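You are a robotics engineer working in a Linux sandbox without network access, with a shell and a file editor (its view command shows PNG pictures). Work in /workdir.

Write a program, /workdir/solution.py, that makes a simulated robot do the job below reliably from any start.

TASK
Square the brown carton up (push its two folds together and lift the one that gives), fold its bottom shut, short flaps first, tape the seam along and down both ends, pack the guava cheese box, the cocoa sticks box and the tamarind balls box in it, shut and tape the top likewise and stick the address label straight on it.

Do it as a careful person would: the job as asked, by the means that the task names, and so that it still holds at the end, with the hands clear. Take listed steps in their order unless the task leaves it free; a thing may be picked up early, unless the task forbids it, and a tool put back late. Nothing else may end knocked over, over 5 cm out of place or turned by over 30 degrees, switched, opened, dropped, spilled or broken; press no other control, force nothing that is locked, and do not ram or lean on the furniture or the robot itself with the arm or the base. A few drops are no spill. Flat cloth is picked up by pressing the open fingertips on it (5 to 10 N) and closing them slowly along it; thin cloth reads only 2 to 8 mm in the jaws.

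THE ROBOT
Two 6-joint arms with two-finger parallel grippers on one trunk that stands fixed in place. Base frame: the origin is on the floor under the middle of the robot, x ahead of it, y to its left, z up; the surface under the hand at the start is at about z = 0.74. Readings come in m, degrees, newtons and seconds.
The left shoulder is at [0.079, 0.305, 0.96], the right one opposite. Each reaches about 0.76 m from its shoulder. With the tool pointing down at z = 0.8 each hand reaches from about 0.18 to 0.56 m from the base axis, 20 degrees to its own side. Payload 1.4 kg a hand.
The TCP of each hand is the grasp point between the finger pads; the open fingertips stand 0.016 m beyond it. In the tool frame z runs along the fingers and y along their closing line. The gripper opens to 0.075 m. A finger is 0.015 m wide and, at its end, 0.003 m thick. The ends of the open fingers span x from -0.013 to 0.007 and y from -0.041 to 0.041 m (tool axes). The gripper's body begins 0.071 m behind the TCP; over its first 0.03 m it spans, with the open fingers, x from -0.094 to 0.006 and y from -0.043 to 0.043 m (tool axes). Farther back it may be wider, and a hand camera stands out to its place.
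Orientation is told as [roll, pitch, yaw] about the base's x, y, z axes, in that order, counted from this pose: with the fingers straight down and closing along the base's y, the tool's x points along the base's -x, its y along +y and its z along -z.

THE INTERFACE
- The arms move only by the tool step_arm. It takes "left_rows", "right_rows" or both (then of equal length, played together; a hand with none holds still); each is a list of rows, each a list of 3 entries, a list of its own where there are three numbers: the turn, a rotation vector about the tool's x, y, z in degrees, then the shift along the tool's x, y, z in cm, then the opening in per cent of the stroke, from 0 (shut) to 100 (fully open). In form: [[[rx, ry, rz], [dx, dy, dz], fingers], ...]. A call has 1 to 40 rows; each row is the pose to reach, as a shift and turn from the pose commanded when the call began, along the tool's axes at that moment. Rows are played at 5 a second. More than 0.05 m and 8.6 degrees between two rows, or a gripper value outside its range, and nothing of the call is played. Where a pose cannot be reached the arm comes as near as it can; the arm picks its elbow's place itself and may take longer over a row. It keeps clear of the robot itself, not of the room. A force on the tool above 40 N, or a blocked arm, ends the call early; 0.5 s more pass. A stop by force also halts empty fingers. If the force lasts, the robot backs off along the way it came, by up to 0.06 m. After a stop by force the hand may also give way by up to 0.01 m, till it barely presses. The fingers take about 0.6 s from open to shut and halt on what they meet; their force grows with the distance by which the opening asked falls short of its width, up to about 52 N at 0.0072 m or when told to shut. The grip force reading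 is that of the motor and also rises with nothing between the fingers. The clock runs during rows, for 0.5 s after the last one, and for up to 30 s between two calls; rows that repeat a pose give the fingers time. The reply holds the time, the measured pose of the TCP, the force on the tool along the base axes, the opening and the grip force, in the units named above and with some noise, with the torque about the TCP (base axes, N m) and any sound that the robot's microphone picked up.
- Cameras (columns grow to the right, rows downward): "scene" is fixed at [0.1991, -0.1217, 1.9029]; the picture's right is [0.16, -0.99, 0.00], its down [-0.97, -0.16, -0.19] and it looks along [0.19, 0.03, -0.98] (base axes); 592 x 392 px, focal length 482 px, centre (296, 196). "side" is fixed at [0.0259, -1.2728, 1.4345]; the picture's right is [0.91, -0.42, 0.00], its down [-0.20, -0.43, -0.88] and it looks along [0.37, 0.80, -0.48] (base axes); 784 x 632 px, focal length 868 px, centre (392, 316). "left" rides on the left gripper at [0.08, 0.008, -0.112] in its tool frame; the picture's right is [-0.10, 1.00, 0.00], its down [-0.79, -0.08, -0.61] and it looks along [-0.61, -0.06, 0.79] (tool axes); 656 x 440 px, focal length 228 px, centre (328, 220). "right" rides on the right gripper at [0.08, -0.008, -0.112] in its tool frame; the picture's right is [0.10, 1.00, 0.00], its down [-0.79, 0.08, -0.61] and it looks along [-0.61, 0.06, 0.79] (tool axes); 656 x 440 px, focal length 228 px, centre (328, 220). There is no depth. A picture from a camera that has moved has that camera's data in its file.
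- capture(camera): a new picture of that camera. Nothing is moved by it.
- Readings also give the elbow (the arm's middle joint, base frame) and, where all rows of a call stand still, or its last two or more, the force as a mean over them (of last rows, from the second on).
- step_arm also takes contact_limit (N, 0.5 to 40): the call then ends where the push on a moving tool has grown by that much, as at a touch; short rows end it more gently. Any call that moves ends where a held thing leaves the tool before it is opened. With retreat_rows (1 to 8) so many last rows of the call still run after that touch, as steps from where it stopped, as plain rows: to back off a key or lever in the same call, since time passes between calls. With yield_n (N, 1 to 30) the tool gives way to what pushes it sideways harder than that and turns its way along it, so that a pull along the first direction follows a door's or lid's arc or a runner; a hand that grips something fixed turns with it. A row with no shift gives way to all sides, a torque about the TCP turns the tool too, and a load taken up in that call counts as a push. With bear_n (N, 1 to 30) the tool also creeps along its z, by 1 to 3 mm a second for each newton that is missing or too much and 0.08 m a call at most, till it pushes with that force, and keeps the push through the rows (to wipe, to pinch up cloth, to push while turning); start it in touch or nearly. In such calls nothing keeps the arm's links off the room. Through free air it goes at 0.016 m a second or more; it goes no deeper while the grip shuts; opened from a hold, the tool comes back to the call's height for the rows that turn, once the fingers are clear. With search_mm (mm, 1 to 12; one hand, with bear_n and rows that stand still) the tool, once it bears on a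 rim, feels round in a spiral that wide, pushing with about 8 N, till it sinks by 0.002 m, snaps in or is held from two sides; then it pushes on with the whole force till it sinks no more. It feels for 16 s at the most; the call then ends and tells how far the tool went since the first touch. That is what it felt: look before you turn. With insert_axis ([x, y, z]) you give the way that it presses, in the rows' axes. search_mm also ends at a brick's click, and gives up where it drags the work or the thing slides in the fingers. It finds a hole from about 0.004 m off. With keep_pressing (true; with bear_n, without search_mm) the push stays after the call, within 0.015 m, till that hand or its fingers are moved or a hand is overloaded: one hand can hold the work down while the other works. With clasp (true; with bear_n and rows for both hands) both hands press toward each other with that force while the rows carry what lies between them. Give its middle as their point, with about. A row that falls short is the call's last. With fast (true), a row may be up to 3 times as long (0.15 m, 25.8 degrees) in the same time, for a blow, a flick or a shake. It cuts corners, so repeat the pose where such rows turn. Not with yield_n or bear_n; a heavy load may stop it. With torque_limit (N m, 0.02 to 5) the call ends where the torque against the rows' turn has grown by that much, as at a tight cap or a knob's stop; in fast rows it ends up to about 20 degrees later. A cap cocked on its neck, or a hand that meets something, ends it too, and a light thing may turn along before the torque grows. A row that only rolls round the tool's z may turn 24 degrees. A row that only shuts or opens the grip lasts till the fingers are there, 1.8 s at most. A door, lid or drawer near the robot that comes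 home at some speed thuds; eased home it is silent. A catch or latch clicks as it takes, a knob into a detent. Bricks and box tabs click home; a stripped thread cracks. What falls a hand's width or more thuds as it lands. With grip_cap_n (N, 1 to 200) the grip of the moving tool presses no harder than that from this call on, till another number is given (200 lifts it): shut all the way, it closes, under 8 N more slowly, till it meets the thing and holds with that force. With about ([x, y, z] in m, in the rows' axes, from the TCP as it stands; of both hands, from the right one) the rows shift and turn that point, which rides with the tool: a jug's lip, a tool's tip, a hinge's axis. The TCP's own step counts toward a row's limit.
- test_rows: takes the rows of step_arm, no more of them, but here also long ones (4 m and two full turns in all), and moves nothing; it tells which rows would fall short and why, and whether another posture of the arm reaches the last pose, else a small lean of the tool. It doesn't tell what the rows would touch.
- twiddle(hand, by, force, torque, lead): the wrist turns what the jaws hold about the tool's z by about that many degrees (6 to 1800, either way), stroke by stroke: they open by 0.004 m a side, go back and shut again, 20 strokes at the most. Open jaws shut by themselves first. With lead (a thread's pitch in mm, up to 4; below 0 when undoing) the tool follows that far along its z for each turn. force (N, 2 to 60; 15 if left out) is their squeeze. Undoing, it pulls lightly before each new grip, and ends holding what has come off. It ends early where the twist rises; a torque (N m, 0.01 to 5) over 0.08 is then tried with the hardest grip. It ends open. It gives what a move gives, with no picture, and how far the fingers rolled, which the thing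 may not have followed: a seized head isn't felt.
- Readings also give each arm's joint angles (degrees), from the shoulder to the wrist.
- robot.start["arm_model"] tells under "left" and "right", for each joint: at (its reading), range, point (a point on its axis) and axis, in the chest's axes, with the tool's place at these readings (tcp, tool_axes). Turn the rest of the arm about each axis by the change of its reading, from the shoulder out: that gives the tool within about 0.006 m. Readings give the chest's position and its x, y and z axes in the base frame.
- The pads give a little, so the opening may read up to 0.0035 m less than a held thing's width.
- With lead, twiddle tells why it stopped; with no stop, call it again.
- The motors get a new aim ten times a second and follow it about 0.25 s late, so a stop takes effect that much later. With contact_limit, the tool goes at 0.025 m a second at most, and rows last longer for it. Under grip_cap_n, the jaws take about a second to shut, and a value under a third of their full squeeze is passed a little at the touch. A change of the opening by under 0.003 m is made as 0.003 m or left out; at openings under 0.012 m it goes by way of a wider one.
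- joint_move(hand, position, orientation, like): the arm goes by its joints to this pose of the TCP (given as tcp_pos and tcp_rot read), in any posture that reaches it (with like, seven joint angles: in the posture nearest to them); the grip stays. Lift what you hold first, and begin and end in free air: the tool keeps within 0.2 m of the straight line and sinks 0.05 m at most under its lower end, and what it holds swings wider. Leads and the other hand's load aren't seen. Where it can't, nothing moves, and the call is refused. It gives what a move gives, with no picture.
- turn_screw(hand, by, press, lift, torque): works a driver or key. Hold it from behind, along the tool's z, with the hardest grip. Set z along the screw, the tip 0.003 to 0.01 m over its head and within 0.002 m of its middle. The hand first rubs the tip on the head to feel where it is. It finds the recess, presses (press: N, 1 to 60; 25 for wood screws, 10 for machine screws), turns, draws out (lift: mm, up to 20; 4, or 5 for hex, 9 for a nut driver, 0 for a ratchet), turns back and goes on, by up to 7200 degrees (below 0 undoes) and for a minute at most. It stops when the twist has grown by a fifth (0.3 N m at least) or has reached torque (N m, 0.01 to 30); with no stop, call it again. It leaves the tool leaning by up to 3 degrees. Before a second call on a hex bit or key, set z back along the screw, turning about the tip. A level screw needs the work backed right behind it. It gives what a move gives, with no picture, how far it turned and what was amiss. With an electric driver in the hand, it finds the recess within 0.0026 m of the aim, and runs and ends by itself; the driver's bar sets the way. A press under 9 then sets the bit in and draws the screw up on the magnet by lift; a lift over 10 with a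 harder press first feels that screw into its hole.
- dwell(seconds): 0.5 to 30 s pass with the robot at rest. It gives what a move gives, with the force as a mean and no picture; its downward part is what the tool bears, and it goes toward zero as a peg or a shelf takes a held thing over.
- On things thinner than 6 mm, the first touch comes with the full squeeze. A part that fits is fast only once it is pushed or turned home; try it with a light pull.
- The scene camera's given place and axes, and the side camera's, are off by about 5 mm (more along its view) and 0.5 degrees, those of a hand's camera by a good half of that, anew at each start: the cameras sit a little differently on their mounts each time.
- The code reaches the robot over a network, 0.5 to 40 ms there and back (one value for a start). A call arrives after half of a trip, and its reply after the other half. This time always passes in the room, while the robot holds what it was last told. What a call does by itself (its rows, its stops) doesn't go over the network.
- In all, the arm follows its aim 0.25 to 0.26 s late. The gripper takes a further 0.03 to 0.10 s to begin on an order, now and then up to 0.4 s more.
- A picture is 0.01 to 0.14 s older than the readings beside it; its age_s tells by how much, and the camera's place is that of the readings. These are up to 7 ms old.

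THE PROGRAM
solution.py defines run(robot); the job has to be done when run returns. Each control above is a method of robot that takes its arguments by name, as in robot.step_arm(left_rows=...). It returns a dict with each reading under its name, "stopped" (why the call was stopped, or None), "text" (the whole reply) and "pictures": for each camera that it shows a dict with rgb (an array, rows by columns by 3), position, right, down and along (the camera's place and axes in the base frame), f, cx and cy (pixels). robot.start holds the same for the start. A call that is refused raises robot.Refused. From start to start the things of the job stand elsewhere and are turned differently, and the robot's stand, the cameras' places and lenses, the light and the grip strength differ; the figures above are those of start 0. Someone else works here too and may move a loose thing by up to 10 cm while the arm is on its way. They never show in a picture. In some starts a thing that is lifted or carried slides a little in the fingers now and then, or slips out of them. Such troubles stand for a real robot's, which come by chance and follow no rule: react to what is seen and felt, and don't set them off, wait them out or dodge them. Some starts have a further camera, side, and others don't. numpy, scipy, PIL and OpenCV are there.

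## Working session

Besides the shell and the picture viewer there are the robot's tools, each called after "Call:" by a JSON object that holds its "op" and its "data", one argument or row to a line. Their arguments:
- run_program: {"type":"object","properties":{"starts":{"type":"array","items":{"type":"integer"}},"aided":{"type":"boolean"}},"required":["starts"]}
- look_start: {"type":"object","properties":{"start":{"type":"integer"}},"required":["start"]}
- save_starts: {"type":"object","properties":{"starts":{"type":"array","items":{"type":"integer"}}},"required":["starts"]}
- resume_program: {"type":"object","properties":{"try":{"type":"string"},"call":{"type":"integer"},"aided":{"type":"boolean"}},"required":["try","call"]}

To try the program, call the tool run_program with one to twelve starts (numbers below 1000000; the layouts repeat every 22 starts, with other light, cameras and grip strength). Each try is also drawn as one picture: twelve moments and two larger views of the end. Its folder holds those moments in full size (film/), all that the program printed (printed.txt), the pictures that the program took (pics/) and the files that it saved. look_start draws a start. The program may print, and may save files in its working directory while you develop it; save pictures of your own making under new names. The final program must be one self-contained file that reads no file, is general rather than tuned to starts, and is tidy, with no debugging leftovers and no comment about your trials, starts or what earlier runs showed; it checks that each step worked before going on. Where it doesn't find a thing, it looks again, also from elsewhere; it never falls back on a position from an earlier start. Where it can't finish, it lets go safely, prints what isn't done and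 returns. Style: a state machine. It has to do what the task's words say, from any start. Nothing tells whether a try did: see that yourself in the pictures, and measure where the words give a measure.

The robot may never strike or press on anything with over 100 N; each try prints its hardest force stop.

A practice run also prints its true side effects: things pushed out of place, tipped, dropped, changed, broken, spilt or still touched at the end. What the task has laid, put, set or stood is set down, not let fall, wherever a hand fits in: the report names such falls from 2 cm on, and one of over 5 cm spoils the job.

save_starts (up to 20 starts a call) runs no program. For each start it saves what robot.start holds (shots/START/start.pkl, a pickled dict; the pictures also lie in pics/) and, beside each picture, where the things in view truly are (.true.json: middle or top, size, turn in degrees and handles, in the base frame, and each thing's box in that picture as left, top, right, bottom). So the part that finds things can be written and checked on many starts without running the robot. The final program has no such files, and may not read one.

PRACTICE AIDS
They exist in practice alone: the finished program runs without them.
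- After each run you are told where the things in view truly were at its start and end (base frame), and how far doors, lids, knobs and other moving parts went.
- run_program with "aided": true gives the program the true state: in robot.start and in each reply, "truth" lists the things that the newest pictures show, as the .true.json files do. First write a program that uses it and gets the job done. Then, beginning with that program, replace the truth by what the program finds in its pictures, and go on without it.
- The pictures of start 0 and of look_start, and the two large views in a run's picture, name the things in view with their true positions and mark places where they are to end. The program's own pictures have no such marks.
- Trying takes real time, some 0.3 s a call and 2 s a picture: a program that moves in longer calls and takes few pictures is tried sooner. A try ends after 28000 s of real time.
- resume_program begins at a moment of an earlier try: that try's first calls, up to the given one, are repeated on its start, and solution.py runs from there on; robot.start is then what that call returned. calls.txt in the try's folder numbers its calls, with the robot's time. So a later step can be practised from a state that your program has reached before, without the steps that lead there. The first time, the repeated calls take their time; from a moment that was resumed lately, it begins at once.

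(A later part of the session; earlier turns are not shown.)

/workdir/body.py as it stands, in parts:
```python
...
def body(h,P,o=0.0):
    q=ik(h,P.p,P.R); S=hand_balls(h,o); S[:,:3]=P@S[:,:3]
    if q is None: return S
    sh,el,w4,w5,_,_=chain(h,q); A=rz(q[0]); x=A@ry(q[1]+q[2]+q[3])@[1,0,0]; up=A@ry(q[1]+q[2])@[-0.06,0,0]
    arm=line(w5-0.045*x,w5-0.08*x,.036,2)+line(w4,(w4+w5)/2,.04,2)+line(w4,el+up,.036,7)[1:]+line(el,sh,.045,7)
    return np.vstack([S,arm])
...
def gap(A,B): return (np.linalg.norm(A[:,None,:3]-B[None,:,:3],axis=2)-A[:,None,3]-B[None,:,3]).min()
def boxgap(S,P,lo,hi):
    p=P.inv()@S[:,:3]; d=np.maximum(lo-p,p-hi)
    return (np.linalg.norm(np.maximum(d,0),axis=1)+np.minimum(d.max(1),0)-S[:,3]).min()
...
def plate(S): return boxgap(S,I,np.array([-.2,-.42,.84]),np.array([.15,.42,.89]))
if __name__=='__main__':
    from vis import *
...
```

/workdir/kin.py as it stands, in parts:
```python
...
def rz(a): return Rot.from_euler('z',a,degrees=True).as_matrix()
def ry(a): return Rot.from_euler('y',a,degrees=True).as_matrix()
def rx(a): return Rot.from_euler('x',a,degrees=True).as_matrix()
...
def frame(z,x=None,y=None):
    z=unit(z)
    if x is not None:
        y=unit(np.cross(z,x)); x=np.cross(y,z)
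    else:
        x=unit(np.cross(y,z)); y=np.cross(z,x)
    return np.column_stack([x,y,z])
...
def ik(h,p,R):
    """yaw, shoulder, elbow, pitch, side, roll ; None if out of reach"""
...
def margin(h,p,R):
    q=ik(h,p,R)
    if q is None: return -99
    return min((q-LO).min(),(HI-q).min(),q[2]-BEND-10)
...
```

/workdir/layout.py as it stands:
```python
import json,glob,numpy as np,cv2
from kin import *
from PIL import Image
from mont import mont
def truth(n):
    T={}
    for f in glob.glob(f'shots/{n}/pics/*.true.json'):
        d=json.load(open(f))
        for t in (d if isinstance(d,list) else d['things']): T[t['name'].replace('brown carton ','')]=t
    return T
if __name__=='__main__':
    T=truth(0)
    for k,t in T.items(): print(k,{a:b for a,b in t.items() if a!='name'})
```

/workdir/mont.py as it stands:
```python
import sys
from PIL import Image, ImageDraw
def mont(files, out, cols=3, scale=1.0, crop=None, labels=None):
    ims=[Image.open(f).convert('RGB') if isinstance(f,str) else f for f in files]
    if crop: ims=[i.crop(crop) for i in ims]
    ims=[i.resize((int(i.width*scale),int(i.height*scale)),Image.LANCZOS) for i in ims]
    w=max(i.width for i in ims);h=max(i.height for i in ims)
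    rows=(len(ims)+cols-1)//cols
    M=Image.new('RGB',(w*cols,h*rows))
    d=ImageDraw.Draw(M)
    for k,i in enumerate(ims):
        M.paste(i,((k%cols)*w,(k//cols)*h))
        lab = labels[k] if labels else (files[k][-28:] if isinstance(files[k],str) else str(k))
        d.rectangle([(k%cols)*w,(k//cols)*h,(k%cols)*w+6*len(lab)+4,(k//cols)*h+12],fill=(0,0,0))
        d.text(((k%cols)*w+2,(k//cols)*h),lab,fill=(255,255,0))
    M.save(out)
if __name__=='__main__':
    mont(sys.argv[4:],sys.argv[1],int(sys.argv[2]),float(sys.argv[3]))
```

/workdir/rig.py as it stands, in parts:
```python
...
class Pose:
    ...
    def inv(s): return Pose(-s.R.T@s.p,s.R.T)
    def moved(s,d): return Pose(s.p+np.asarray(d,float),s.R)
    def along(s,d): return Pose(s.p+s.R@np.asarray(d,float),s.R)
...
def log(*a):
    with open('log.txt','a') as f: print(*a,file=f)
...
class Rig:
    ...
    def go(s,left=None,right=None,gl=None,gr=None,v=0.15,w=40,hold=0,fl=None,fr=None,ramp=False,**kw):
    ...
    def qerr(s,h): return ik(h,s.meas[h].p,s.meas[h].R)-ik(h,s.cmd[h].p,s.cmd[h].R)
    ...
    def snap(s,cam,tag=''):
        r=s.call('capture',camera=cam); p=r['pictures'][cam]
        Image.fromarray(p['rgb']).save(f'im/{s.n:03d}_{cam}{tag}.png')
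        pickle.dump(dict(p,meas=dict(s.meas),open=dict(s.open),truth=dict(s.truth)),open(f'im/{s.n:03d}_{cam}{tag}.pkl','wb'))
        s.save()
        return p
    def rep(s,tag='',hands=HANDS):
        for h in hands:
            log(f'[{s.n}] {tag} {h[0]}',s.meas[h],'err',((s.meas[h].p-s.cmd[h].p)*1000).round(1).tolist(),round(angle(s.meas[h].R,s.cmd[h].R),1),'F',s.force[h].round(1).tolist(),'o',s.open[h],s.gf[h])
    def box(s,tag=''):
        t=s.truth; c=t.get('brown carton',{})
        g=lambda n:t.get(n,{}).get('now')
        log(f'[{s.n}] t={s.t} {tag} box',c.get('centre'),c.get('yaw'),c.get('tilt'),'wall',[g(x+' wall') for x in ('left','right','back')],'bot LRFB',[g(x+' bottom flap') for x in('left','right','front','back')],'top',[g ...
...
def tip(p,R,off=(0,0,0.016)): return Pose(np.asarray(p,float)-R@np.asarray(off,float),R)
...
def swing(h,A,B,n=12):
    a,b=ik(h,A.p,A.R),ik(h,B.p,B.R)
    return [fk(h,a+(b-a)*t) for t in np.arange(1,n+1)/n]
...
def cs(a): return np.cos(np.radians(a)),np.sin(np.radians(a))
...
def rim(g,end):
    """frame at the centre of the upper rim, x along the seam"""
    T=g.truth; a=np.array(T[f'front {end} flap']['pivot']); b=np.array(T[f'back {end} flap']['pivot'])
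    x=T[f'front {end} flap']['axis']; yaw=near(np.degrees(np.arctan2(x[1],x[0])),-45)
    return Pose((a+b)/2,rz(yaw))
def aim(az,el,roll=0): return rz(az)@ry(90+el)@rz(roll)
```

Call:
{"op": "resume_program", "data": {
  "try": "026_start2",
  "call": 67,
  "aided": true
}}

```text
start 2: the program ran to its end; ended at 152 s after 14 calls; force stops 0; side effects: none; picture: runs/028_start2/film.png
truly, at the start (base frame, m): brown carton middle [0.399, -0.11, 0.742], turned -3.0 degrees; guava cheese box middle [0.344, 0.06, 0.756], turned 5.0 degrees; brown carton inside top [0.397, -0.154, 0.813], turned -3.0 degrees; cocoa sticks box middle [0.426, 0.144, 0.758], turned -18.0 degrees; tamarind balls box middle [0.479, 0.315, 0.759], turned 31.0 degrees; address label middle [0.589, 0.226, 0.815], turned -120.0 degrees; brown carton left bottom flap middle [0.359, -0.19, 0.748], turned to 0.0 degrees (shut 90.0, open 0.0); brown carton left wall middle [0.364, -0.107, 0.748], turned to 2.0 degrees (shut 90.0, open 0.0); brown carton front bottom flap middle [0.394, -0.196, 0.742], turned to 0.0 degrees (shut 90.0, open 0.0); brown carton left top flap middle [0.369, -0.025, 0.748], turned to 0.0 degrees (shut 90.0, open 0.0); brown carton front top flap middle [0.405, -0.023, 0.742], turned to 0.0 degrees (shut 90.0, open 0.0); brown carton back bottom flap middle [0.534, -0.204, 0.751], turned to 0.0 degrees (shut 90.0, open 0.0); brown carton back wall middle [0.539, -0.118, 0.751], turned to 178.0 degrees (shut 90.0, open 0.0); brown carton back top flap middle [0.544, -0.032, 0.751], turned to 0.0 degrees (shut 90.0, open 0.0); brown carton right top flap middle [0.579, -0.038, 0.744], turned to -0.0 degrees (shut 90.0, open 0.0); label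 feeder middle [0.622, 0.207, 0.777], turned -120.0 degrees
truly, at the end (base frame, m): brown carton middle [0.332, -0.233, 0.861], turned -72.0 degrees; guava cheese box middle [0.344, 0.06, 0.756], turned 5.0 degrees; brown carton inside top [0.401, -0.211, 0.906], turned -72.0 degrees; cocoa sticks box middle [0.426, 0.144, 0.758], turned -18.0 degrees; tamarind balls box middle [0.479, 0.315, 0.759], turned 31.0 degrees; address label middle [0.589, 0.226, 0.815], turned -120.0 degrees; brown carton left bottom flap middle [0.37, -0.118, 0.943], turned to 9.7 degrees (shut 90.0, open 0.0); brown carton front bottom flap middle [0.332, -0.233, 0.948], turned to -1.4 degrees (shut 90.0, open 0.0); brown carton right bottom flap middle [0.435, -0.317, 0.944], turned to -1.3 degrees (shut 90.0, open 0.0); brown carton back bottom flap middle [0.47, -0.196, 0.948], turned to 1.3 degrees (shut 90.0, open 0.0); brown carton left wall middle [0.369, -0.113, 0.861], turned to 86.8 degrees (shut 90.0, open 0.0); brown carton right wall middle [0.435, -0.316, 0.861], turned to 86.8 degrees (shut 90.0, open 0.0); brown carton back wall middle [0.471, -0.196, 0.861], turned to 93.2 degrees (shut 90.0, open 0.0); brown carton left top flap middle [0.369, -0.112, 0.779], turned to -0.9 degrees (shut 90.0, open 0.0); brown carton front top flap middle [0.333, -0.233, 0.775], turned to 0.6 degrees (shut 90.0, open 0.0); brown carton back top flap middle [0.471, -0.196, 0.775], turned to 0.8 degrees (shut 90.0, open 0.0)
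truly, parts that move: brown carton left bottom flap turns from 90 (shut) to 0 (open) degrees: 0 at the start, -1.5 to 26.1 on the way, 9.7 at the end; brown carton left wall turns from 90 (shut) to 0 (open) degrees: 2 at the start, 2 to 87.3 on the way, 86.8 at the end; brown carton front bottom flap turns from 90 (shut) to 0 (open) degrees: 0 at the start, -1.4 to 0 on the way, -1.4 at the end; brown carton left top flap turns from 90 (shut) to 0 (open) degrees: 0 at the start, -0.9 to 0 on the way, -0.9 at the end; brown carton front top flap turns from 90 (shut) to 0 (open) degrees: 0 at the start, 0 to 0.7 on the way, 0.6 at the end; brown carton back bottom flap turns from 90 (shut) to 0 (open) degrees: 0 at the start, 0 to 1.3 on the way, 1.3 at the end; brown carton back wall turns from 90 (shut) to 0 (open) degrees: 178 at the start, 92.7 to 178 on the way, 93.2 at the end; brown carton back top flap turns from 90 (shut) to 0 (open) degrees: 0 at the start, 0 to 0.8 on the way, 0.8 at the end
```

```bash
cd /workdir; ./L 2 1
```

```text
runs/028_start2
[68] t=136.6  box [0.306, -0.152, 0.861] -80.0 90 wall [87.3, 87.3, 92.7] bot LRFB [-1.5, -1.3, -1.4, 1.3] top [-0.9, -0.3, None, 0.0]
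[0.377, -0.143, 0.912] [180.0, 0.0, 99.7]
[70] t=139.5 -0.014 0.048 box [0.306, -0.152, 0.861] -80.0 90 wall [87.3, 87.3, 92.7] bot LRFB [-1.5, -1.3, -1.4, 1.3] top [-0.9, None, 0.6, 0.0]
      [ 0.4 -0.5  0.2  0.2 -0.7  0.5] [ 2.8 -1.2  2.2] [-0.2  1.8  2.7]
[71] t=140.4 -0.006 0.044 box [0.306, -0.152, 0.861] -80.0 90 wall [87.3, 87.3, 92.7] bot LRFB [5.3, -1.3, -1.4, 1.3] top [-0.9, None, 0.6, 0.0]
      [ 0.4 -0.6  0.3  0.3 -0.8  0.4] [-6.3  7.4 -0.1] [-0.8  2.5  2.9]
[72] t=141.5 0.01 0.041 box [0.312, -0.174, 0.861] -79.0 90 wall [87.2, 87.1, 92.9] bot LRFB [2.2, -1.3, -1.4, 1.3] top [-0.9, None, 0.6, 0.0]
      [ 0.4 -0.8  0.9 -0.4 -0.8  0.5] [-4.6  6.  -1. ] [-0.1  1.8  2.3]
[73] t=142.8 0.028 0.032 box [0.312, -0.174, 0.861] -79.0 90 wall [84.6, 84.6, 95.4] bot LRFB [16.7, -1.3, -1.4, 1.3] top [-0.9, None, 0.7, 0.0]
      [ 0.3 -1.   0.6  0.3 -0.9  0.4] [-2.4  5.8  4.2] [-2.3  2.3  4.5]
[74] t=144.3 0.042 0.012 box [0.327, -0.216, 0.861] -72.0 90 wall [86.8, 86.7, 93.3] bot LRFB [4.8, -1.3, -1.4, 1.3] top [-0.9, None, 0.7, 0.0]
      [ 0.4 -0.2 -0.1  0.6 -0.8  0.6] [-6.9  7.3 -2.2] [0.3 2.2 2.2]
[75] t=145.6 0.048 -0.005 box [0.327, -0.218, 0.861] -72.0 90 wall [86.5, 86.5, 93.5] bot LRFB [13.0, -1.3, -1.4, 1.3] top [-0.9, None, 0.7, 0.0]
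      [ 0.4 -1.   0.4  0.5 -0.8  0.5] [0.7 1.9 4.7] [-1.   2.9  6.1]
[76] t=146.9 0.045 -0.025 box [0.328, -0.218, 0.861] -72.0 90 wall [86.9, 86.9, 93.1] bot LRFB [26.1, -1.3, -1.4, 1.3] top [-0.9, None, 0.6, 0.8]
      [ 0.2 -0.7  0.1 -1.1 -1.   0.3] [ 3.6 -3.4  5.9] [ 2.9 -4.4  6.2]
[78] t=148.2 0.048 -0.012 box [0.332, -0.233, 0.861] -72.0 90 wall [86.8, 86.8, 93.2] bot LRFB [10.7, -1.3, -1.4, 1.3] top [-0.9, None, 0.6, 0.8]
      [ 0.3 -0.6  0.6 -0.5 -0.6  0.3] [-4.8  6.5 -1.9] [0.7 0.6 2.2]
[79] t=149.3 0.048 0.0 box [0.332, -0.233, 0.861] -72.0 90 wall [86.8, 86.8, 93.2] bot LRFB [9.7, -1.3, -1.4, 1.3] top [-0.9, None, 0.6, 0.8]
      [ 0.2 -0.3 -0.  -0.2 -0.6  0.3] [-8.   8.  -3.2] [ 1.  -0.5  2.6]
[80] t=152.0 0.045 0.06 box [0.332, -0.233, 0.861] -72.0 90 wall [86.8, 86.8, 93.2] bot LRFB [9.7, -1.3, -1.4, 1.3] top [-0.9, None, 0.6, 0.8]
      [ 0.4 -0.4  0.   0.  -0.6  0.2] [-5.1  5.1 -3.7] [1.4 1.4 3. ]
```

```bash
cd /workdir; python3 map.py >/dev/null; python3 - <<'E'
from layout import *
for n in range(22):
    T=truth(n)
    c=(np.array(T['front top flap']['pivot'])+T['front bottom flap']['pivot'])/2; a=T['front top flap']['axis']; yaw=np.degrees(np.arctan2(a[1],a[0]))
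    m=c+rz(yaw)@[0.07,0,0]
    f=lambda k:next(([round(x,2) for x in t['centre'][:2]]+[int(t['yaw'])] for kk,t in T.items() if k in kk),None)
    print(n,'carton',m[:2].round(2),round(yaw),'gun',f('tape'),'feeder',f('feeder'),len(glob.glob(f'shots/{n}/pics/*side.png')))
E
```

```text
0 carton [ 0.45 -0.3 ] -63 gun None feeder None 1
1 carton [ 0.27 -0.22] -109 gun None feeder None 1
2 carton [ 0.47 -0.11] -3 gun None feeder [0.62, 0.21, -120] 1
3 carton [ 0.52 -0.22] -78 gun None feeder None 1
4 carton [ 0.48 -0.17] -154 gun None feeder None 1
5 carton [ 0.42 -0.3 ] -100 gun None feeder None 1
6 carton [ 0.43 -0.27] -103 gun None feeder None 1
7 carton [ 0.38 -0.32] -71 gun None feeder [0.53, 0.1, -68] 1
8 carton [ 0.54 -0.12] 7 gun None feeder None 1
9 carton [ 0.4  -0.22] -66 gun None feeder [0.57, 0.18, -87] 1
10 carton [ 0.49 -0.2 ] -98 gun None feeder None 1
11 carton [ 0.42 -0.27] -76 gun [0.41, -0.53, 8] feeder None 1
12 carton [ 0.36 -0.21] 172 gun None feeder None 1
13 carton [ 0.3  -0.23] -86 gun None feeder [0.36, 0.21, -65] 1
14 carton [ 0.37 -0.3 ] 4 gun [0.42, -0.59, 24] feeder None 1
15 carton [ 0.53 -0.28] -90 gun None feeder None 1
16 carton [ 0.43 -0.19] -172 gun None feeder None 1
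17 carton [ 0.42 -0.17] -64 gun None feeder None 1
18 carton [ 0.42 -0.3 ] -47 gun None feeder None 1
19 carton [ 0.38 -0.31] -59 gun None feeder None 1
20 carton [ 0.48 -0.18] -173 gun None feeder None 1
21 carton [ 0.42 -0.31] -125 gun None feeder None 1
```

View /workdir/tmp/a.png

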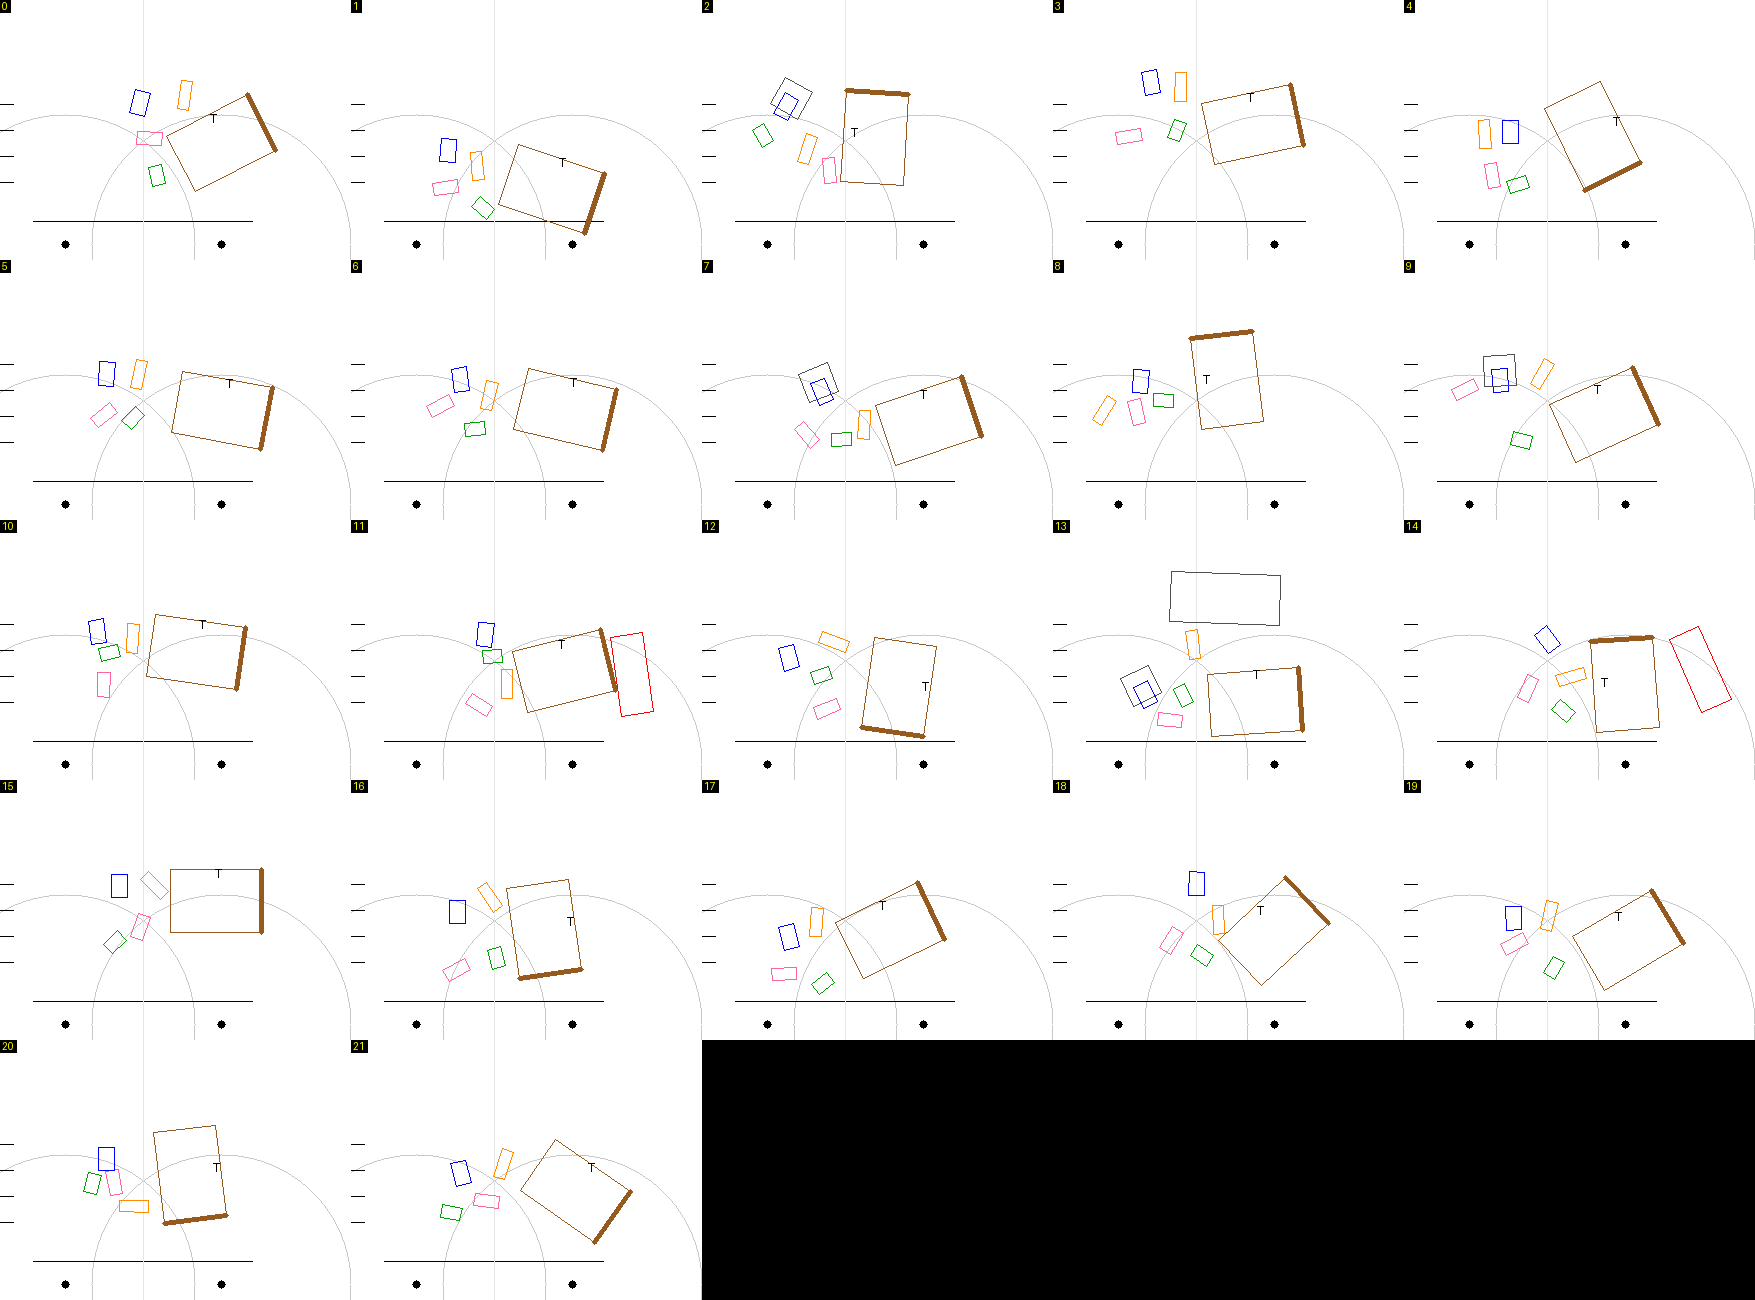

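```bash
cd /workdir; cat > tmp/s1.py <<'E'
import sys; sys.path.insert(0,'/workdir')
from body import *
d=pickle.load(open('runs/026_start2/st/63.pkl','rb')); print(d['cmd'],d['meas'],d['open'])
M=Pose([0.377,-0.143,0.912],rz(-80)); print(M.inv()@d['meas']['right'], (M.inv()@d['meas']['right']).R.round(2))
Rb=body('right',d['meas']['right'],0)
for sgn in(-1,1):
  res=[]
  for az in range(-100,41,10):
    for el in range(30,91,10):
      for roll in range(-90,91,30):
        m=99;gp=1;gc=1
        for a in(-20,30,60,90,120):
            c,s=cs(a); P=tip(M@[sgn*(0.108-0.055*s),0.03,0.055*c],aim(az,el,roll))
            m=min(m,margin('left',P.p,P.R))
            if m<3: break
            S=body('left',P,0); gp=min(gp,gap(S,Rb))
            for y in(.07,-.07): gc=min(gc,boxgap(S,M,np.array([-.105,y-.002,-.17]),np.array([.105,y+.002,.07])))
        if m>=3: res.append((round(min(gp,gc+0.01),3),az,el,roll,round(m),round(gp,3),round(gc,3)))
  for r in sorted(res)[::-1][:8]: print(sgn,[float(x) for x in r])
E
python3 tmp/s1.py
```

```text
{'left': [0.38, 0.1, 1.02] [-0.0, -40.0, -70.0], 'right': [0.44, -0.07, 0.958] [0.0, 0.0, -86.0]} {'left': [0.3794, 0.0998, 1.0218] [-0.7, -40.7, -69.2], 'right': [0.4386, -0.0726, 0.9568] [1.4, -2.0, -84.3]} {'left': 0.0, 'right': 0.0027}
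[-0.0586, 0.0729, 0.0448] [1.4, -2.0, -4.3] [[-1.    0.07  0.04]
 [ 0.07  1.    0.02]
 [-0.03  0.02 -1.  ]]
-1 [0.024, -30.0, 30.0, -90.0, 17.0, 0.032, 0.014]
-1 [0.023, -40.0, 30.0, -90.0, 25.0, 0.023, 0.02]
-1 [0.019, -20.0, 30.0, -60.0, 39.0, 0.019, 0.009]
-1 [0.015, -30.0, 40.0, -90.0, 15.0, 0.015, 0.01]
-1 [0.011, -20.0, 40.0, -90.0, 5.0, 0.027, 0.001]
-1 [0.011, -30.0, 30.0, -60.0, 43.0, 0.011, 0.018]
-1 [0.01, 0.0, 50.0, -60.0, 10.0, 0.01, 0.003]
-1 [0.009, -10.0, 40.0, -60.0, 24.0, 0.015, -0.001]
1 [-0.007, -50.0, 30.0, 30.0, 31.0, -0.007, -0.011]
1 [-0.008, -30.0, 30.0, 0.0, 14.0, -0.008, -0.014]
1 [-0.011, -40.0, 30.0, 30.0, 22.0, -0.004, -0.021]
1 [-0.014, -60.0, 30.0, 30.0, 34.0, -0.014, -0.002]
1 [-0.015, -40.0, 30.0, 0.0, 25.0, -0.015, -0.02]
1 [-0.016, -30.0, 30.0, 90.0, 17.0, 0.004, -0.026]
1 [-0.019, -60.0, 40.0, 60.0, 14.0, -0.019, -0.021]
1 [-0.02, -20.0, 30.0, -30.0, 14.0, -0.02, -0.02]
```

```bash
cd /workdir; cat > exp.py <<'E'
from rig import *
def hinge(M,k):
    """k: 0 left(-x) 1 front(-y) 2 right 3 back; frame: x inward, z up"""
    R=rz(90*k); return M@Pose(R@[-(0.105,0.07)[k%2],0,(-0.0036,0)[k%2]],R)
def pinch(H,a,r,s,side=1,lean=0):
    F=H@Pose([0,0,0],ry(a))
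    return F@tip([0,s*side,r],rx(lean*side)@frame([0,0,-1],x=[0,side,0]))
def run(robot):
    g=Rig(robot,('026_start2',67))
    M=Pose([0.377,-0.143,0.912],rz(-80))
    g.go(left=tip([0.35,0.3,1.0],aim(-20,60)))
    for k,side in((0,-1),(2,1)):
        H=hinge(M,k)
        g.go(right=swing('right',g.cmd['right'],pinch(H,10,0.09,0.044,side))+[pinch(H,5,0.045,0.044,side)],gr=70)
        g.go(gr=0,hold=1); g.rep('pinch',['right'])
        for a0,a1 in((5,30),(30,64)):
            g.go(right=[pinch(H,a,0.045,0.044,side) for a in np.linspace(a0,a1,5)],w=25); g.snap('scene'); g.box(a1); log(g.qerr('right').round(1),g.torque['right'])
        g.go(gr=45); g.box()
        g.go(right=g.cmd['right'].along([0,0,-0.04]));g.box()
        g.go(right=g.cmd['right'].moved([0,0,0.06]));g.snap('scene'); g.box()
        M=rim(g,'bottom'); log(M)
if __name__=='__main__':
    from body import *
    M=Pose([0.377,-0.143,0.912],rz(-80))
    for k,side in((0,-1),(2,1)):
      for a,r in((10,0.09),(5,.045),(30,.045),(64,.045),(64,.085)):
        P=pinch(hinge(M,k),a,r,0.044,side); S=body('right',P,0.003)
        print(k,a,ik('right',P.p,P.R).round(),[round(boxgap(S,M,np.array([-.105,y-.002,-.17]),np.array([.105,y+.002,.07])),3) for y in(.07,-.07)],round(boxgap(S,hinge(M,2-k),np.array([-.002,-.07,-.17]),np.array([.002,.07,.07])),3))
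E
python3 exp.py
```

```text
0 10 [35. 22. 71. 83.  9. 25.] [np.float64(0.075), np.float64(0.026)] 0.167
0 5 [39. 25. 77. 76.  4. 29.] [np.float64(0.038), np.float64(0.018)] 0.164
0 30 [25. 16. 96. 60. 29. 17.] [np.float64(0.023), np.float64(0.017)] 0.099
0 64 [ 10.  22. 111.  47.  64.   0.] [np.float64(-0.009), np.float64(-0.001)] -0.006
0 64 [  4.  24. 104.  64.  63. -13.] [np.float64(0.011), np.float64(0.014)] -0.007
2 10 [ 17.  16.  79.  86. -10.   7.] [np.float64(0.075), np.float64(0.026)] 0.167
2 5 [12. 15. 90. 75. -5.  2.] [np.float64(0.038), np.float64(0.018)] 0.164
2 30 [ 28.  22.  88.  80. -28.  20.] [np.float64(0.023), np.float64(0.017)] 0.097
2 64 [ 40.  46.  78. 103. -51.  53.] [np.float64(-0.006), np.float64(0.014)] -0.028
2 64 [ 45.  50.  66. 113. -48.  58.] [np.float64(0.014), np.float64(0.014)] -0.007
```

```bash
cd /workdir; cat >> rig.py <<'E'
def hinge(M,k):
    """k: 0 left(-x) 1 front(-y) 2 right 3 back; frame: x inward, z up"""
    R=rz(90*k); return M@Pose(R@[-(0.105,0.07)[k%2],0,(-0.0036,0)[k%2]],R)
def pinch(H,a,r,s,side=1,lean=0):
    F=H@Pose([0,0,0],ry(a))
    return F@tip([0,s*side,r],rx(lean*side)@frame([0,0,-1],x=[0,side,0]))
def yawof(M): return np.degrees(np.arctan2(M.R[1,0],M.R[0,0]))
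E
cat > exp.py <<'E'
from rig import *
def run(robot):
    g=Rig(robot,('026_start2',67))
    M=Pose([0.377,-0.143,0.912],rz(-80))
    g.go(left=tip([0.35,0.3,1.0],aim(-20,60)))
    k,side=0,-1
    H=hinge(M,k)
    g.go(right=swing('right',g.cmd['right'],pinch(H,10,0.09,0.044,side))+[pinch(H,5,0.045,0.044,side)],gr=70)
    g.go(gr=0,hold=1); g.rep('pinch',['right'])
    for a0,a1 in((5,30),(30,60)):
        g.go(right=[pinch(H,a,0.045,0.044,side) for a in np.linspace(a0,a1,5)],w=25); g.snap('scene'); g.box(a1); log(g.qerr('right').round(1),g.torque['right'])
    g.go(gr=45); g.box()
    g.go(right=g.cmd['right'].along([0,0,-0.04]));g.box()
    g.go(right=g.cmd['right'].moved([0,0,0.04]));g.snap('scene'); g.box()
    M=rim(g,'bottom'); log(M); H=hinge(M,0)
    R=aim(yawof(M)+90,80)
    g.go(right=tip(H@[0.035,-0.02,0.08],R),gr=0)
    for z in(0.02,0.0,-0.025,-0.01,0.03,0.09):
        g.go(right=tip(H@[0.035,-0.02,z],R),v=0.04); g.box(z); g.rep('',['right'])
    g.snap('right')
E

```

```text
(no output)
```

Call:
{"op": "resume_program", "data": {
  "try": "026_start2",
  "call": 67,
  "aided": true
}}

```text
start 2: the program ran to its end; ended at 161 s after 19 calls; force stops 0; side effects: none; picture: runs/029_start2/film.png
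truly, at the start (base frame, m): brown carton middle [0.399, -0.11, 0.742], turned -3.0 degrees; guava cheese box middle [0.344, 0.06, 0.756], turned 5.0 degrees; brown carton inside top [0.397, -0.154, 0.813], turned -3.0 degrees; cocoa sticks box middle [0.426, 0.144, 0.758], turned -18.0 degrees; tamarind balls box middle [0.479, 0.315, 0.759], turned 31.0 degrees; address label middle [0.589, 0.226, 0.815], turned -120.0 degrees; brown carton left bottom flap middle [0.359, -0.19, 0.748], turned to 0.0 degrees (shut 90.0, open 0.0); brown carton left wall middle [0.364, -0.107, 0.748], turned to 2.0 degrees (shut 90.0, open 0.0); brown carton front bottom flap middle [0.394, -0.196, 0.742], turned to 0.0 degrees (shut 90.0, open 0.0); brown carton left top flap middle [0.369, -0.025, 0.748], turned to 0.0 degrees (shut 90.0, open 0.0); brown carton front top flap middle [0.405, -0.023, 0.742], turned to 0.0 degrees (shut 90.0, open 0.0); brown carton back bottom flap middle [0.534, -0.204, 0.751], turned to 0.0 degrees (shut 90.0, open 0.0); brown carton back wall middle [0.539, -0.118, 0.751], turned to 178.0 degrees (shut 90.0, open 0.0); brown carton back top flap middle [0.544, -0.032, 0.751], turned to 0.0 degrees (shut 90.0, open 0.0); brown carton right top flap middle [0.579, -0.038, 0.744], turned to -0.0 degrees (shut 90.0, open 0.0); label feeder middle [0.622, 0.207, 0.777], turned -120.0 degrees
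truly, at the end (base frame, m): brown carton middle [0.326, -0.183, 0.861], turned -67.0 degrees; guava cheese box middle [0.344, 0.06, 0.756], turned 5.0 degrees; brown carton inside top [0.391, -0.155, 0.906], turned -67.0 degrees; cocoa sticks box middle [0.426, 0.144, 0.758], turned -18.0 degrees; tamarind balls box middle [0.479, 0.315, 0.759], turned 31.0 degrees; address label middle [0.589, 0.226, 0.815], turned -120.0 degrees; brown carton left bottom flap middle [0.356, -0.075, 0.941], turned to 24.6 degrees (shut 90.0, open 0.0); brown carton front bottom flap middle [0.325, -0.184, 0.948], turned to -1.4 degrees (shut 90.0, open 0.0); brown carton back bottom flap middle [0.46, -0.136, 0.948], turned to 1.3 degrees (shut 90.0, open 0.0); brown carton left wall middle [0.351, -0.061, 0.861], turned to 85.8 degrees (shut 90.0, open 0.0); brown carton right bottom flap middle [0.436, -0.258, 0.944], turned to -1.2 degrees (shut 90.0, open 0.0); brown carton back wall middle [0.461, -0.135, 0.861], turned to 94.2 degrees (shut 90.0, open 0.0); brown carton right wall middle [0.436, -0.257, 0.861], turned to 85.8 degrees (shut 90.0, open 0.0); brown carton left top flap middle [0.351, -0.061, 0.779], turned to -0.9 degrees (shut 90.0, open 0.0); brown carton front top flap middle [0.326, -0.183, 0.775], turned to 0.8 degrees (shut 90.0, open 0.0); brown carton back top flap middle [0.461, -0.135, 0.775], turned to 0.2 degrees (shut 90.0, open 0.0)
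truly, parts that move: brown carton left bottom flap turns from 90 (shut) to 0 (open) degrees: 0 at the start, -1.5 to 58.7 on the way, 24.6 at the end; brown carton left wall turns from 90 (shut) to 0 (open) degrees: 2 at the start, 2 to 89.3 on the way, 85.8 at the end; brown carton front bottom flap turns from 90 (shut) to 0 (open) degrees: 0 at the start, -1.4 to 0 on the way, -1.4 at the end; brown carton left top flap turns from 90 (shut) to 0 (open) degrees: 0 at the start, -0.9 to 0 on the way, -0.9 at the end; brown carton front top flap turns from 90 (shut) to 0 (open) degrees: 0 at the start, 0 to 0.8 on the way, 0.8 at the end; brown carton back bottom flap turns from 90 (shut) to 0 (open) degrees: 0 at the start, 0 to 1.3 on the way, 1.3 at the end; brown carton back wall turns from 90 (shut) to 0 (open) degrees: 178 at the start, 90.7 to 178 on the way, 94.2 at the end; brown carton back top flap turns from 90 (shut) to 0 (open) degrees: 0 at the start, 0 to 0.2 on the way, 0.2 at the end
```

```bash
cd /workdir; ./L 2 1
```

```text
runs/029_start2
[70] pinch r [0.3116, -0.0547, 0.962] [4.4, -0.2, 10.1] err [-4.8, -2.2, -7.2] 0.6 F [-1.1, -0.8, 0.3] o 0.0023 59.1
[72] t=144.3 30 box [0.316, -0.16, 0.861] -75.0 89 wall [88.5, 88.5, 91.5] bot LRFB [28.2, -1.2, -1.4, 1.3] top [-0.9, None, 0.6, 0.0]
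[ 0.7 -0.4  1.4 -0.5 -1.   1.2] [-0.28, 0.14, -0.09]
[74] t=146.3 60 box [0.315, -0.162, 0.861] -75.0 89 wall [87.9, 87.9, 92.1] bot LRFB [58.7, -1.2, -1.4, 1.3] top [-0.9, None, 0.6, 0.0]
[ 0.3 -0.5  0.9  0.4 -0.5  1.4] [-0.25, 0.2, 0.01]
[75] t=147.8  box [0.316, -0.165, 0.861] -74.0 90 wall [85.7, 85.7, 94.3] bot LRFB [42.9, -1.2, -1.4, 1.3] top [-0.9, None, 0.7, 0.0]
[76] t=148.7  box [0.332, -0.205, 0.861] -68.0 90 wall [86.0, 86.0, 94.0] bot LRFB [29.3, -1.2, -1.4, 1.3] top [-0.9, -0.3, 0.7, 0.0]
[78] t=149.6  box [0.332, -0.205, 0.861] -68.0 90 wall [86.0, 86.0, 94.0] bot LRFB [26.4, -1.2, -1.4, 1.3] top [-0.9, -0.3, 0.7, 0.0]
[0.4005, -0.182, 0.912] [180.0, 0.0, 112.4]
[80] t=154.0 0.02 box [0.329, -0.196, 0.862] -68.0 90 wall [85.8, 85.8, 94.2] bot LRFB [23.5, -1.2, -1.4, 1.3] top [-0.9, -0.3, 0.8, 0.2]
[80]  r [0.3498, -0.128, 0.9414] [-1.0, -10.1, 22.9] err [-2.9, -2.0, -2.8] 1.0 F [-3.0, -1.0, 2.1] o 0.0 45.7
[81] t=155.1 0.0 box [0.326, -0.188, 0.862] -68.0 90 wall [85.8, 85.8, 94.2] bot LRFB [23.3, -1.2, -1.4, 1.3] top [-0.9, None, 0.8, 0.2]
[81]  r [0.3511, -0.1275, 0.9221] [-1.0, -10.2, 22.9] err [-1.6, -1.5, -2.1] 1.0 F [-1.1, 0.0, 2.6] o 0.0 46.1
[82] t=156.4 -0.025 box [0.32, -0.169, 0.873] -67.0 90 wall [85.8, 85.8, 94.2] bot LRFB [50.4, -1.2, -1.4, 1.3] top [-0.9, None, 0.8, 0.2]
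[82]  r [0.3514, -0.1278, 0.8977] [-0.9, -10.5, 22.8] err [-1.3, -1.8, -1.5] 1.0 F [1.9, 1.0, 5.5] o 0.0 46.1
[83] t=157.3 -0.01 box [0.323, -0.178, 0.867] -67.0 90 wall [85.8, 85.8, 94.2] bot LRFB [34.6, -1.2, -1.4, 1.3] top [-0.9, None, 0.8, 0.2]
[83]  r [0.3513, -0.128, 0.9081] [-1.0, -9.9, 22.9] err [-1.4, -2.0, -6.1] 1.0 F [-2.0, -1.5, -1.1] o 0.0 46.3
[84] t=159.0 0.03 box [0.326, -0.183, 0.861] -67.0 90 wall [85.8, 85.8, 94.2] bot LRFB [24.6, -1.2, -1.4, 1.3] top [-0.9, None, 0.8, 0.2]
[84]  r [0.3519, -0.1274, 0.9481] [-1.0, -10.2, 23.0] err [-0.8, -1.4, -6.1] 1.1 F [-1.7, -0.9, -2.6] o 0.0 46.2
[85] t=161.1 0.09 box [0.326, -0.183, 0.861] -67.0 90 wall [85.8, 85.8, 94.2] bot LRFB [24.6, -1.2, -1.4, 1.3] top [-0.9, None, 0.8, 0.2]
[85]  r [0.3514, -0.1265, 1.0108] [-0.9, -10.4, 23.1] err [-1.3, -0.5, -3.4] 1.1 F [-4.8, -3.7, -2.5] o 0.0 46.4
```

View /workdir/tmp/a.png

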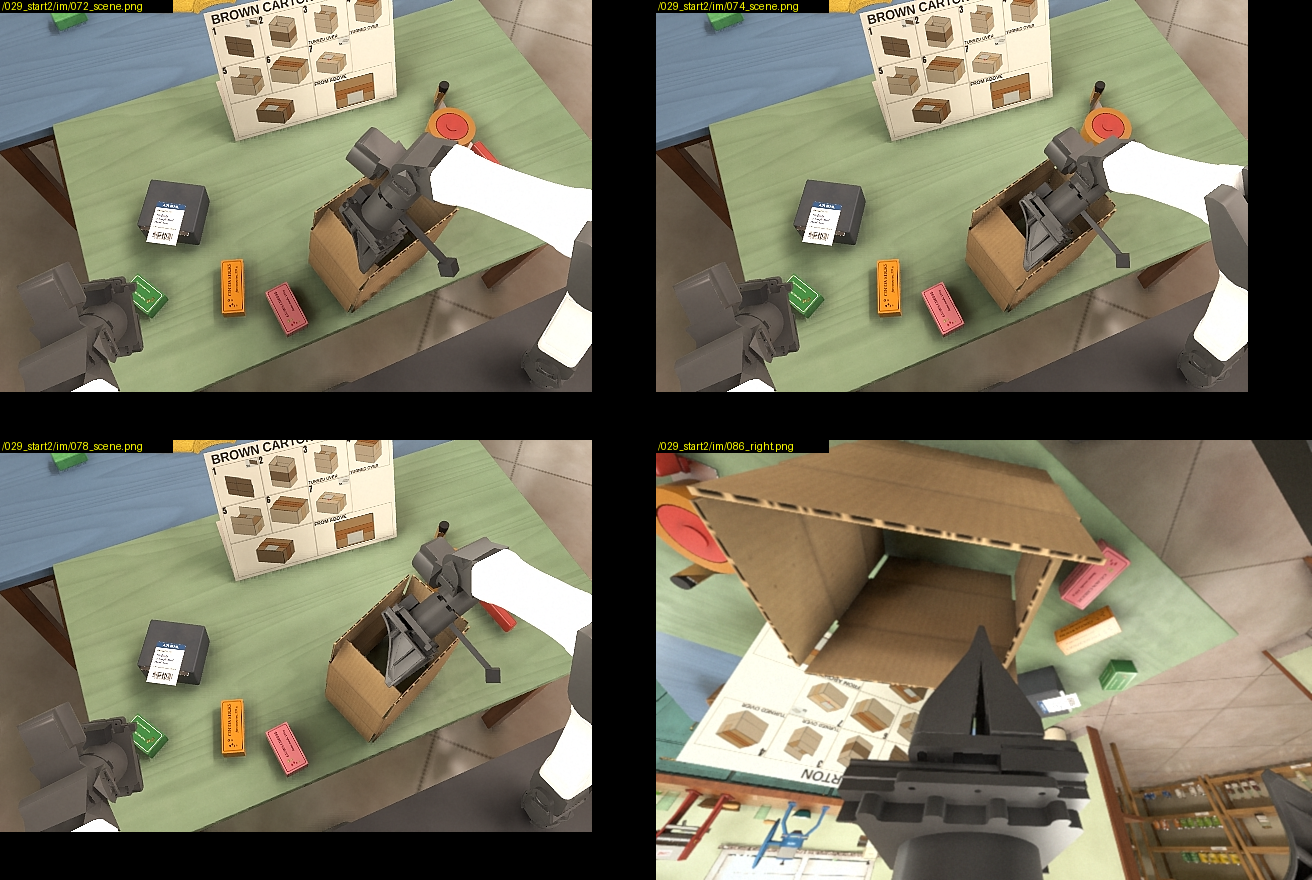

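```bash
cd /workdir; ls runs/01[6-9]*/im runs/020*/im | grep -v pkl | tr '\n' ' '; ls tmp; python3 mont.py tmp/a.png 3 0.9 runs/020_start21/im/*right.png runs/019_start21/im/*right.png
```

```text
runs/016_start4/im:  runs/017_start4/im: 011_side.png 013_side.png 015_side.png 017_side.png 019_side.png 021_side.png 023_side.png 024_left.png  runs/018_start4/im: 027_side.png 029_side.png 031_side.png 033_side.png 035_side.png 036_left.png  runs/019_start21/im: 002_right.png 006_side.png 008_side.png  runs/020_start21/im: 012_side.png 014_side.png 016_side.png 018_side.png 020_side.png 022_side.png 024_side.png 026_side.png a.png
b.png
s1.pyTraceback (most recent call last):
  File "/workdir/mont.py", line 18, in <module>
    mont(sys.argv[4:],sys.argv[1],int(sys.argv[2]),float(sys.argv[3]))
    ~~~~^^^^^^^^^^^^^^^^^^^^^^^^^^^^^^^^^^^^^^^^^^^^^^^^^^^^^^^^^^^^^^
  File "/workdir/mont.py", line 4, in mont
    ims=[Image.open(f).convert('RGB') if isinstance(f,str) else f for f in files]
         ~~~~~~~~~~^^^
    fp = builtins.open(filename, "rb")
FileNotFoundError: [Errno 2] No such file or directory: 'runs/020_start21/im/*right.png'
```

View /workdir/tmp/a.png

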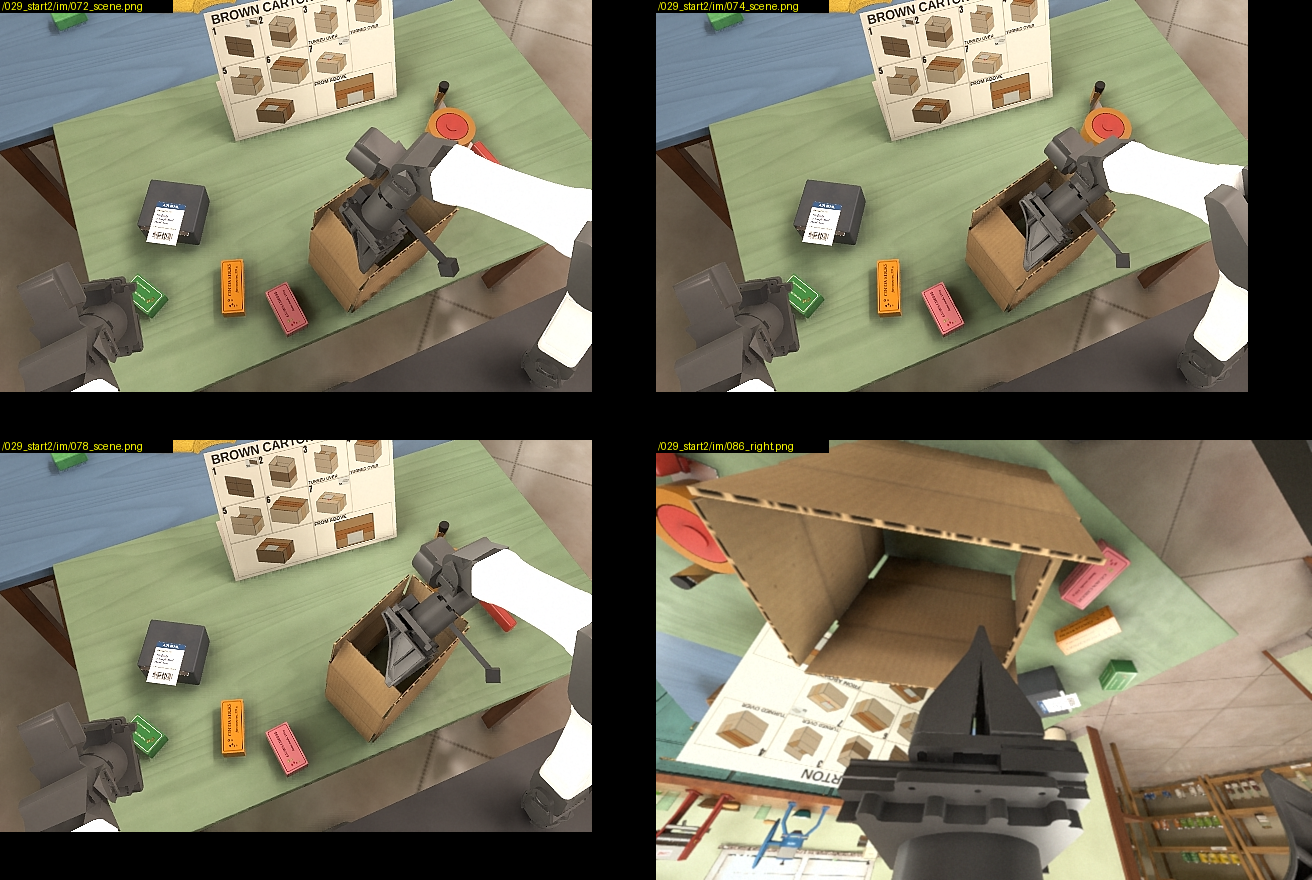

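```bash
cd /workdir; python3 - <<'E'
from PIL import Image
from mont import mont
a=Image.open('runs/019_start21/im/002_right.png'); b=Image.open('runs/020_start21/im/016_side.png')
mont([a.resize((984,660),Image.LANCZOS),b],'tmp/a.png',2,1)
E
```

```text
(no output)
```

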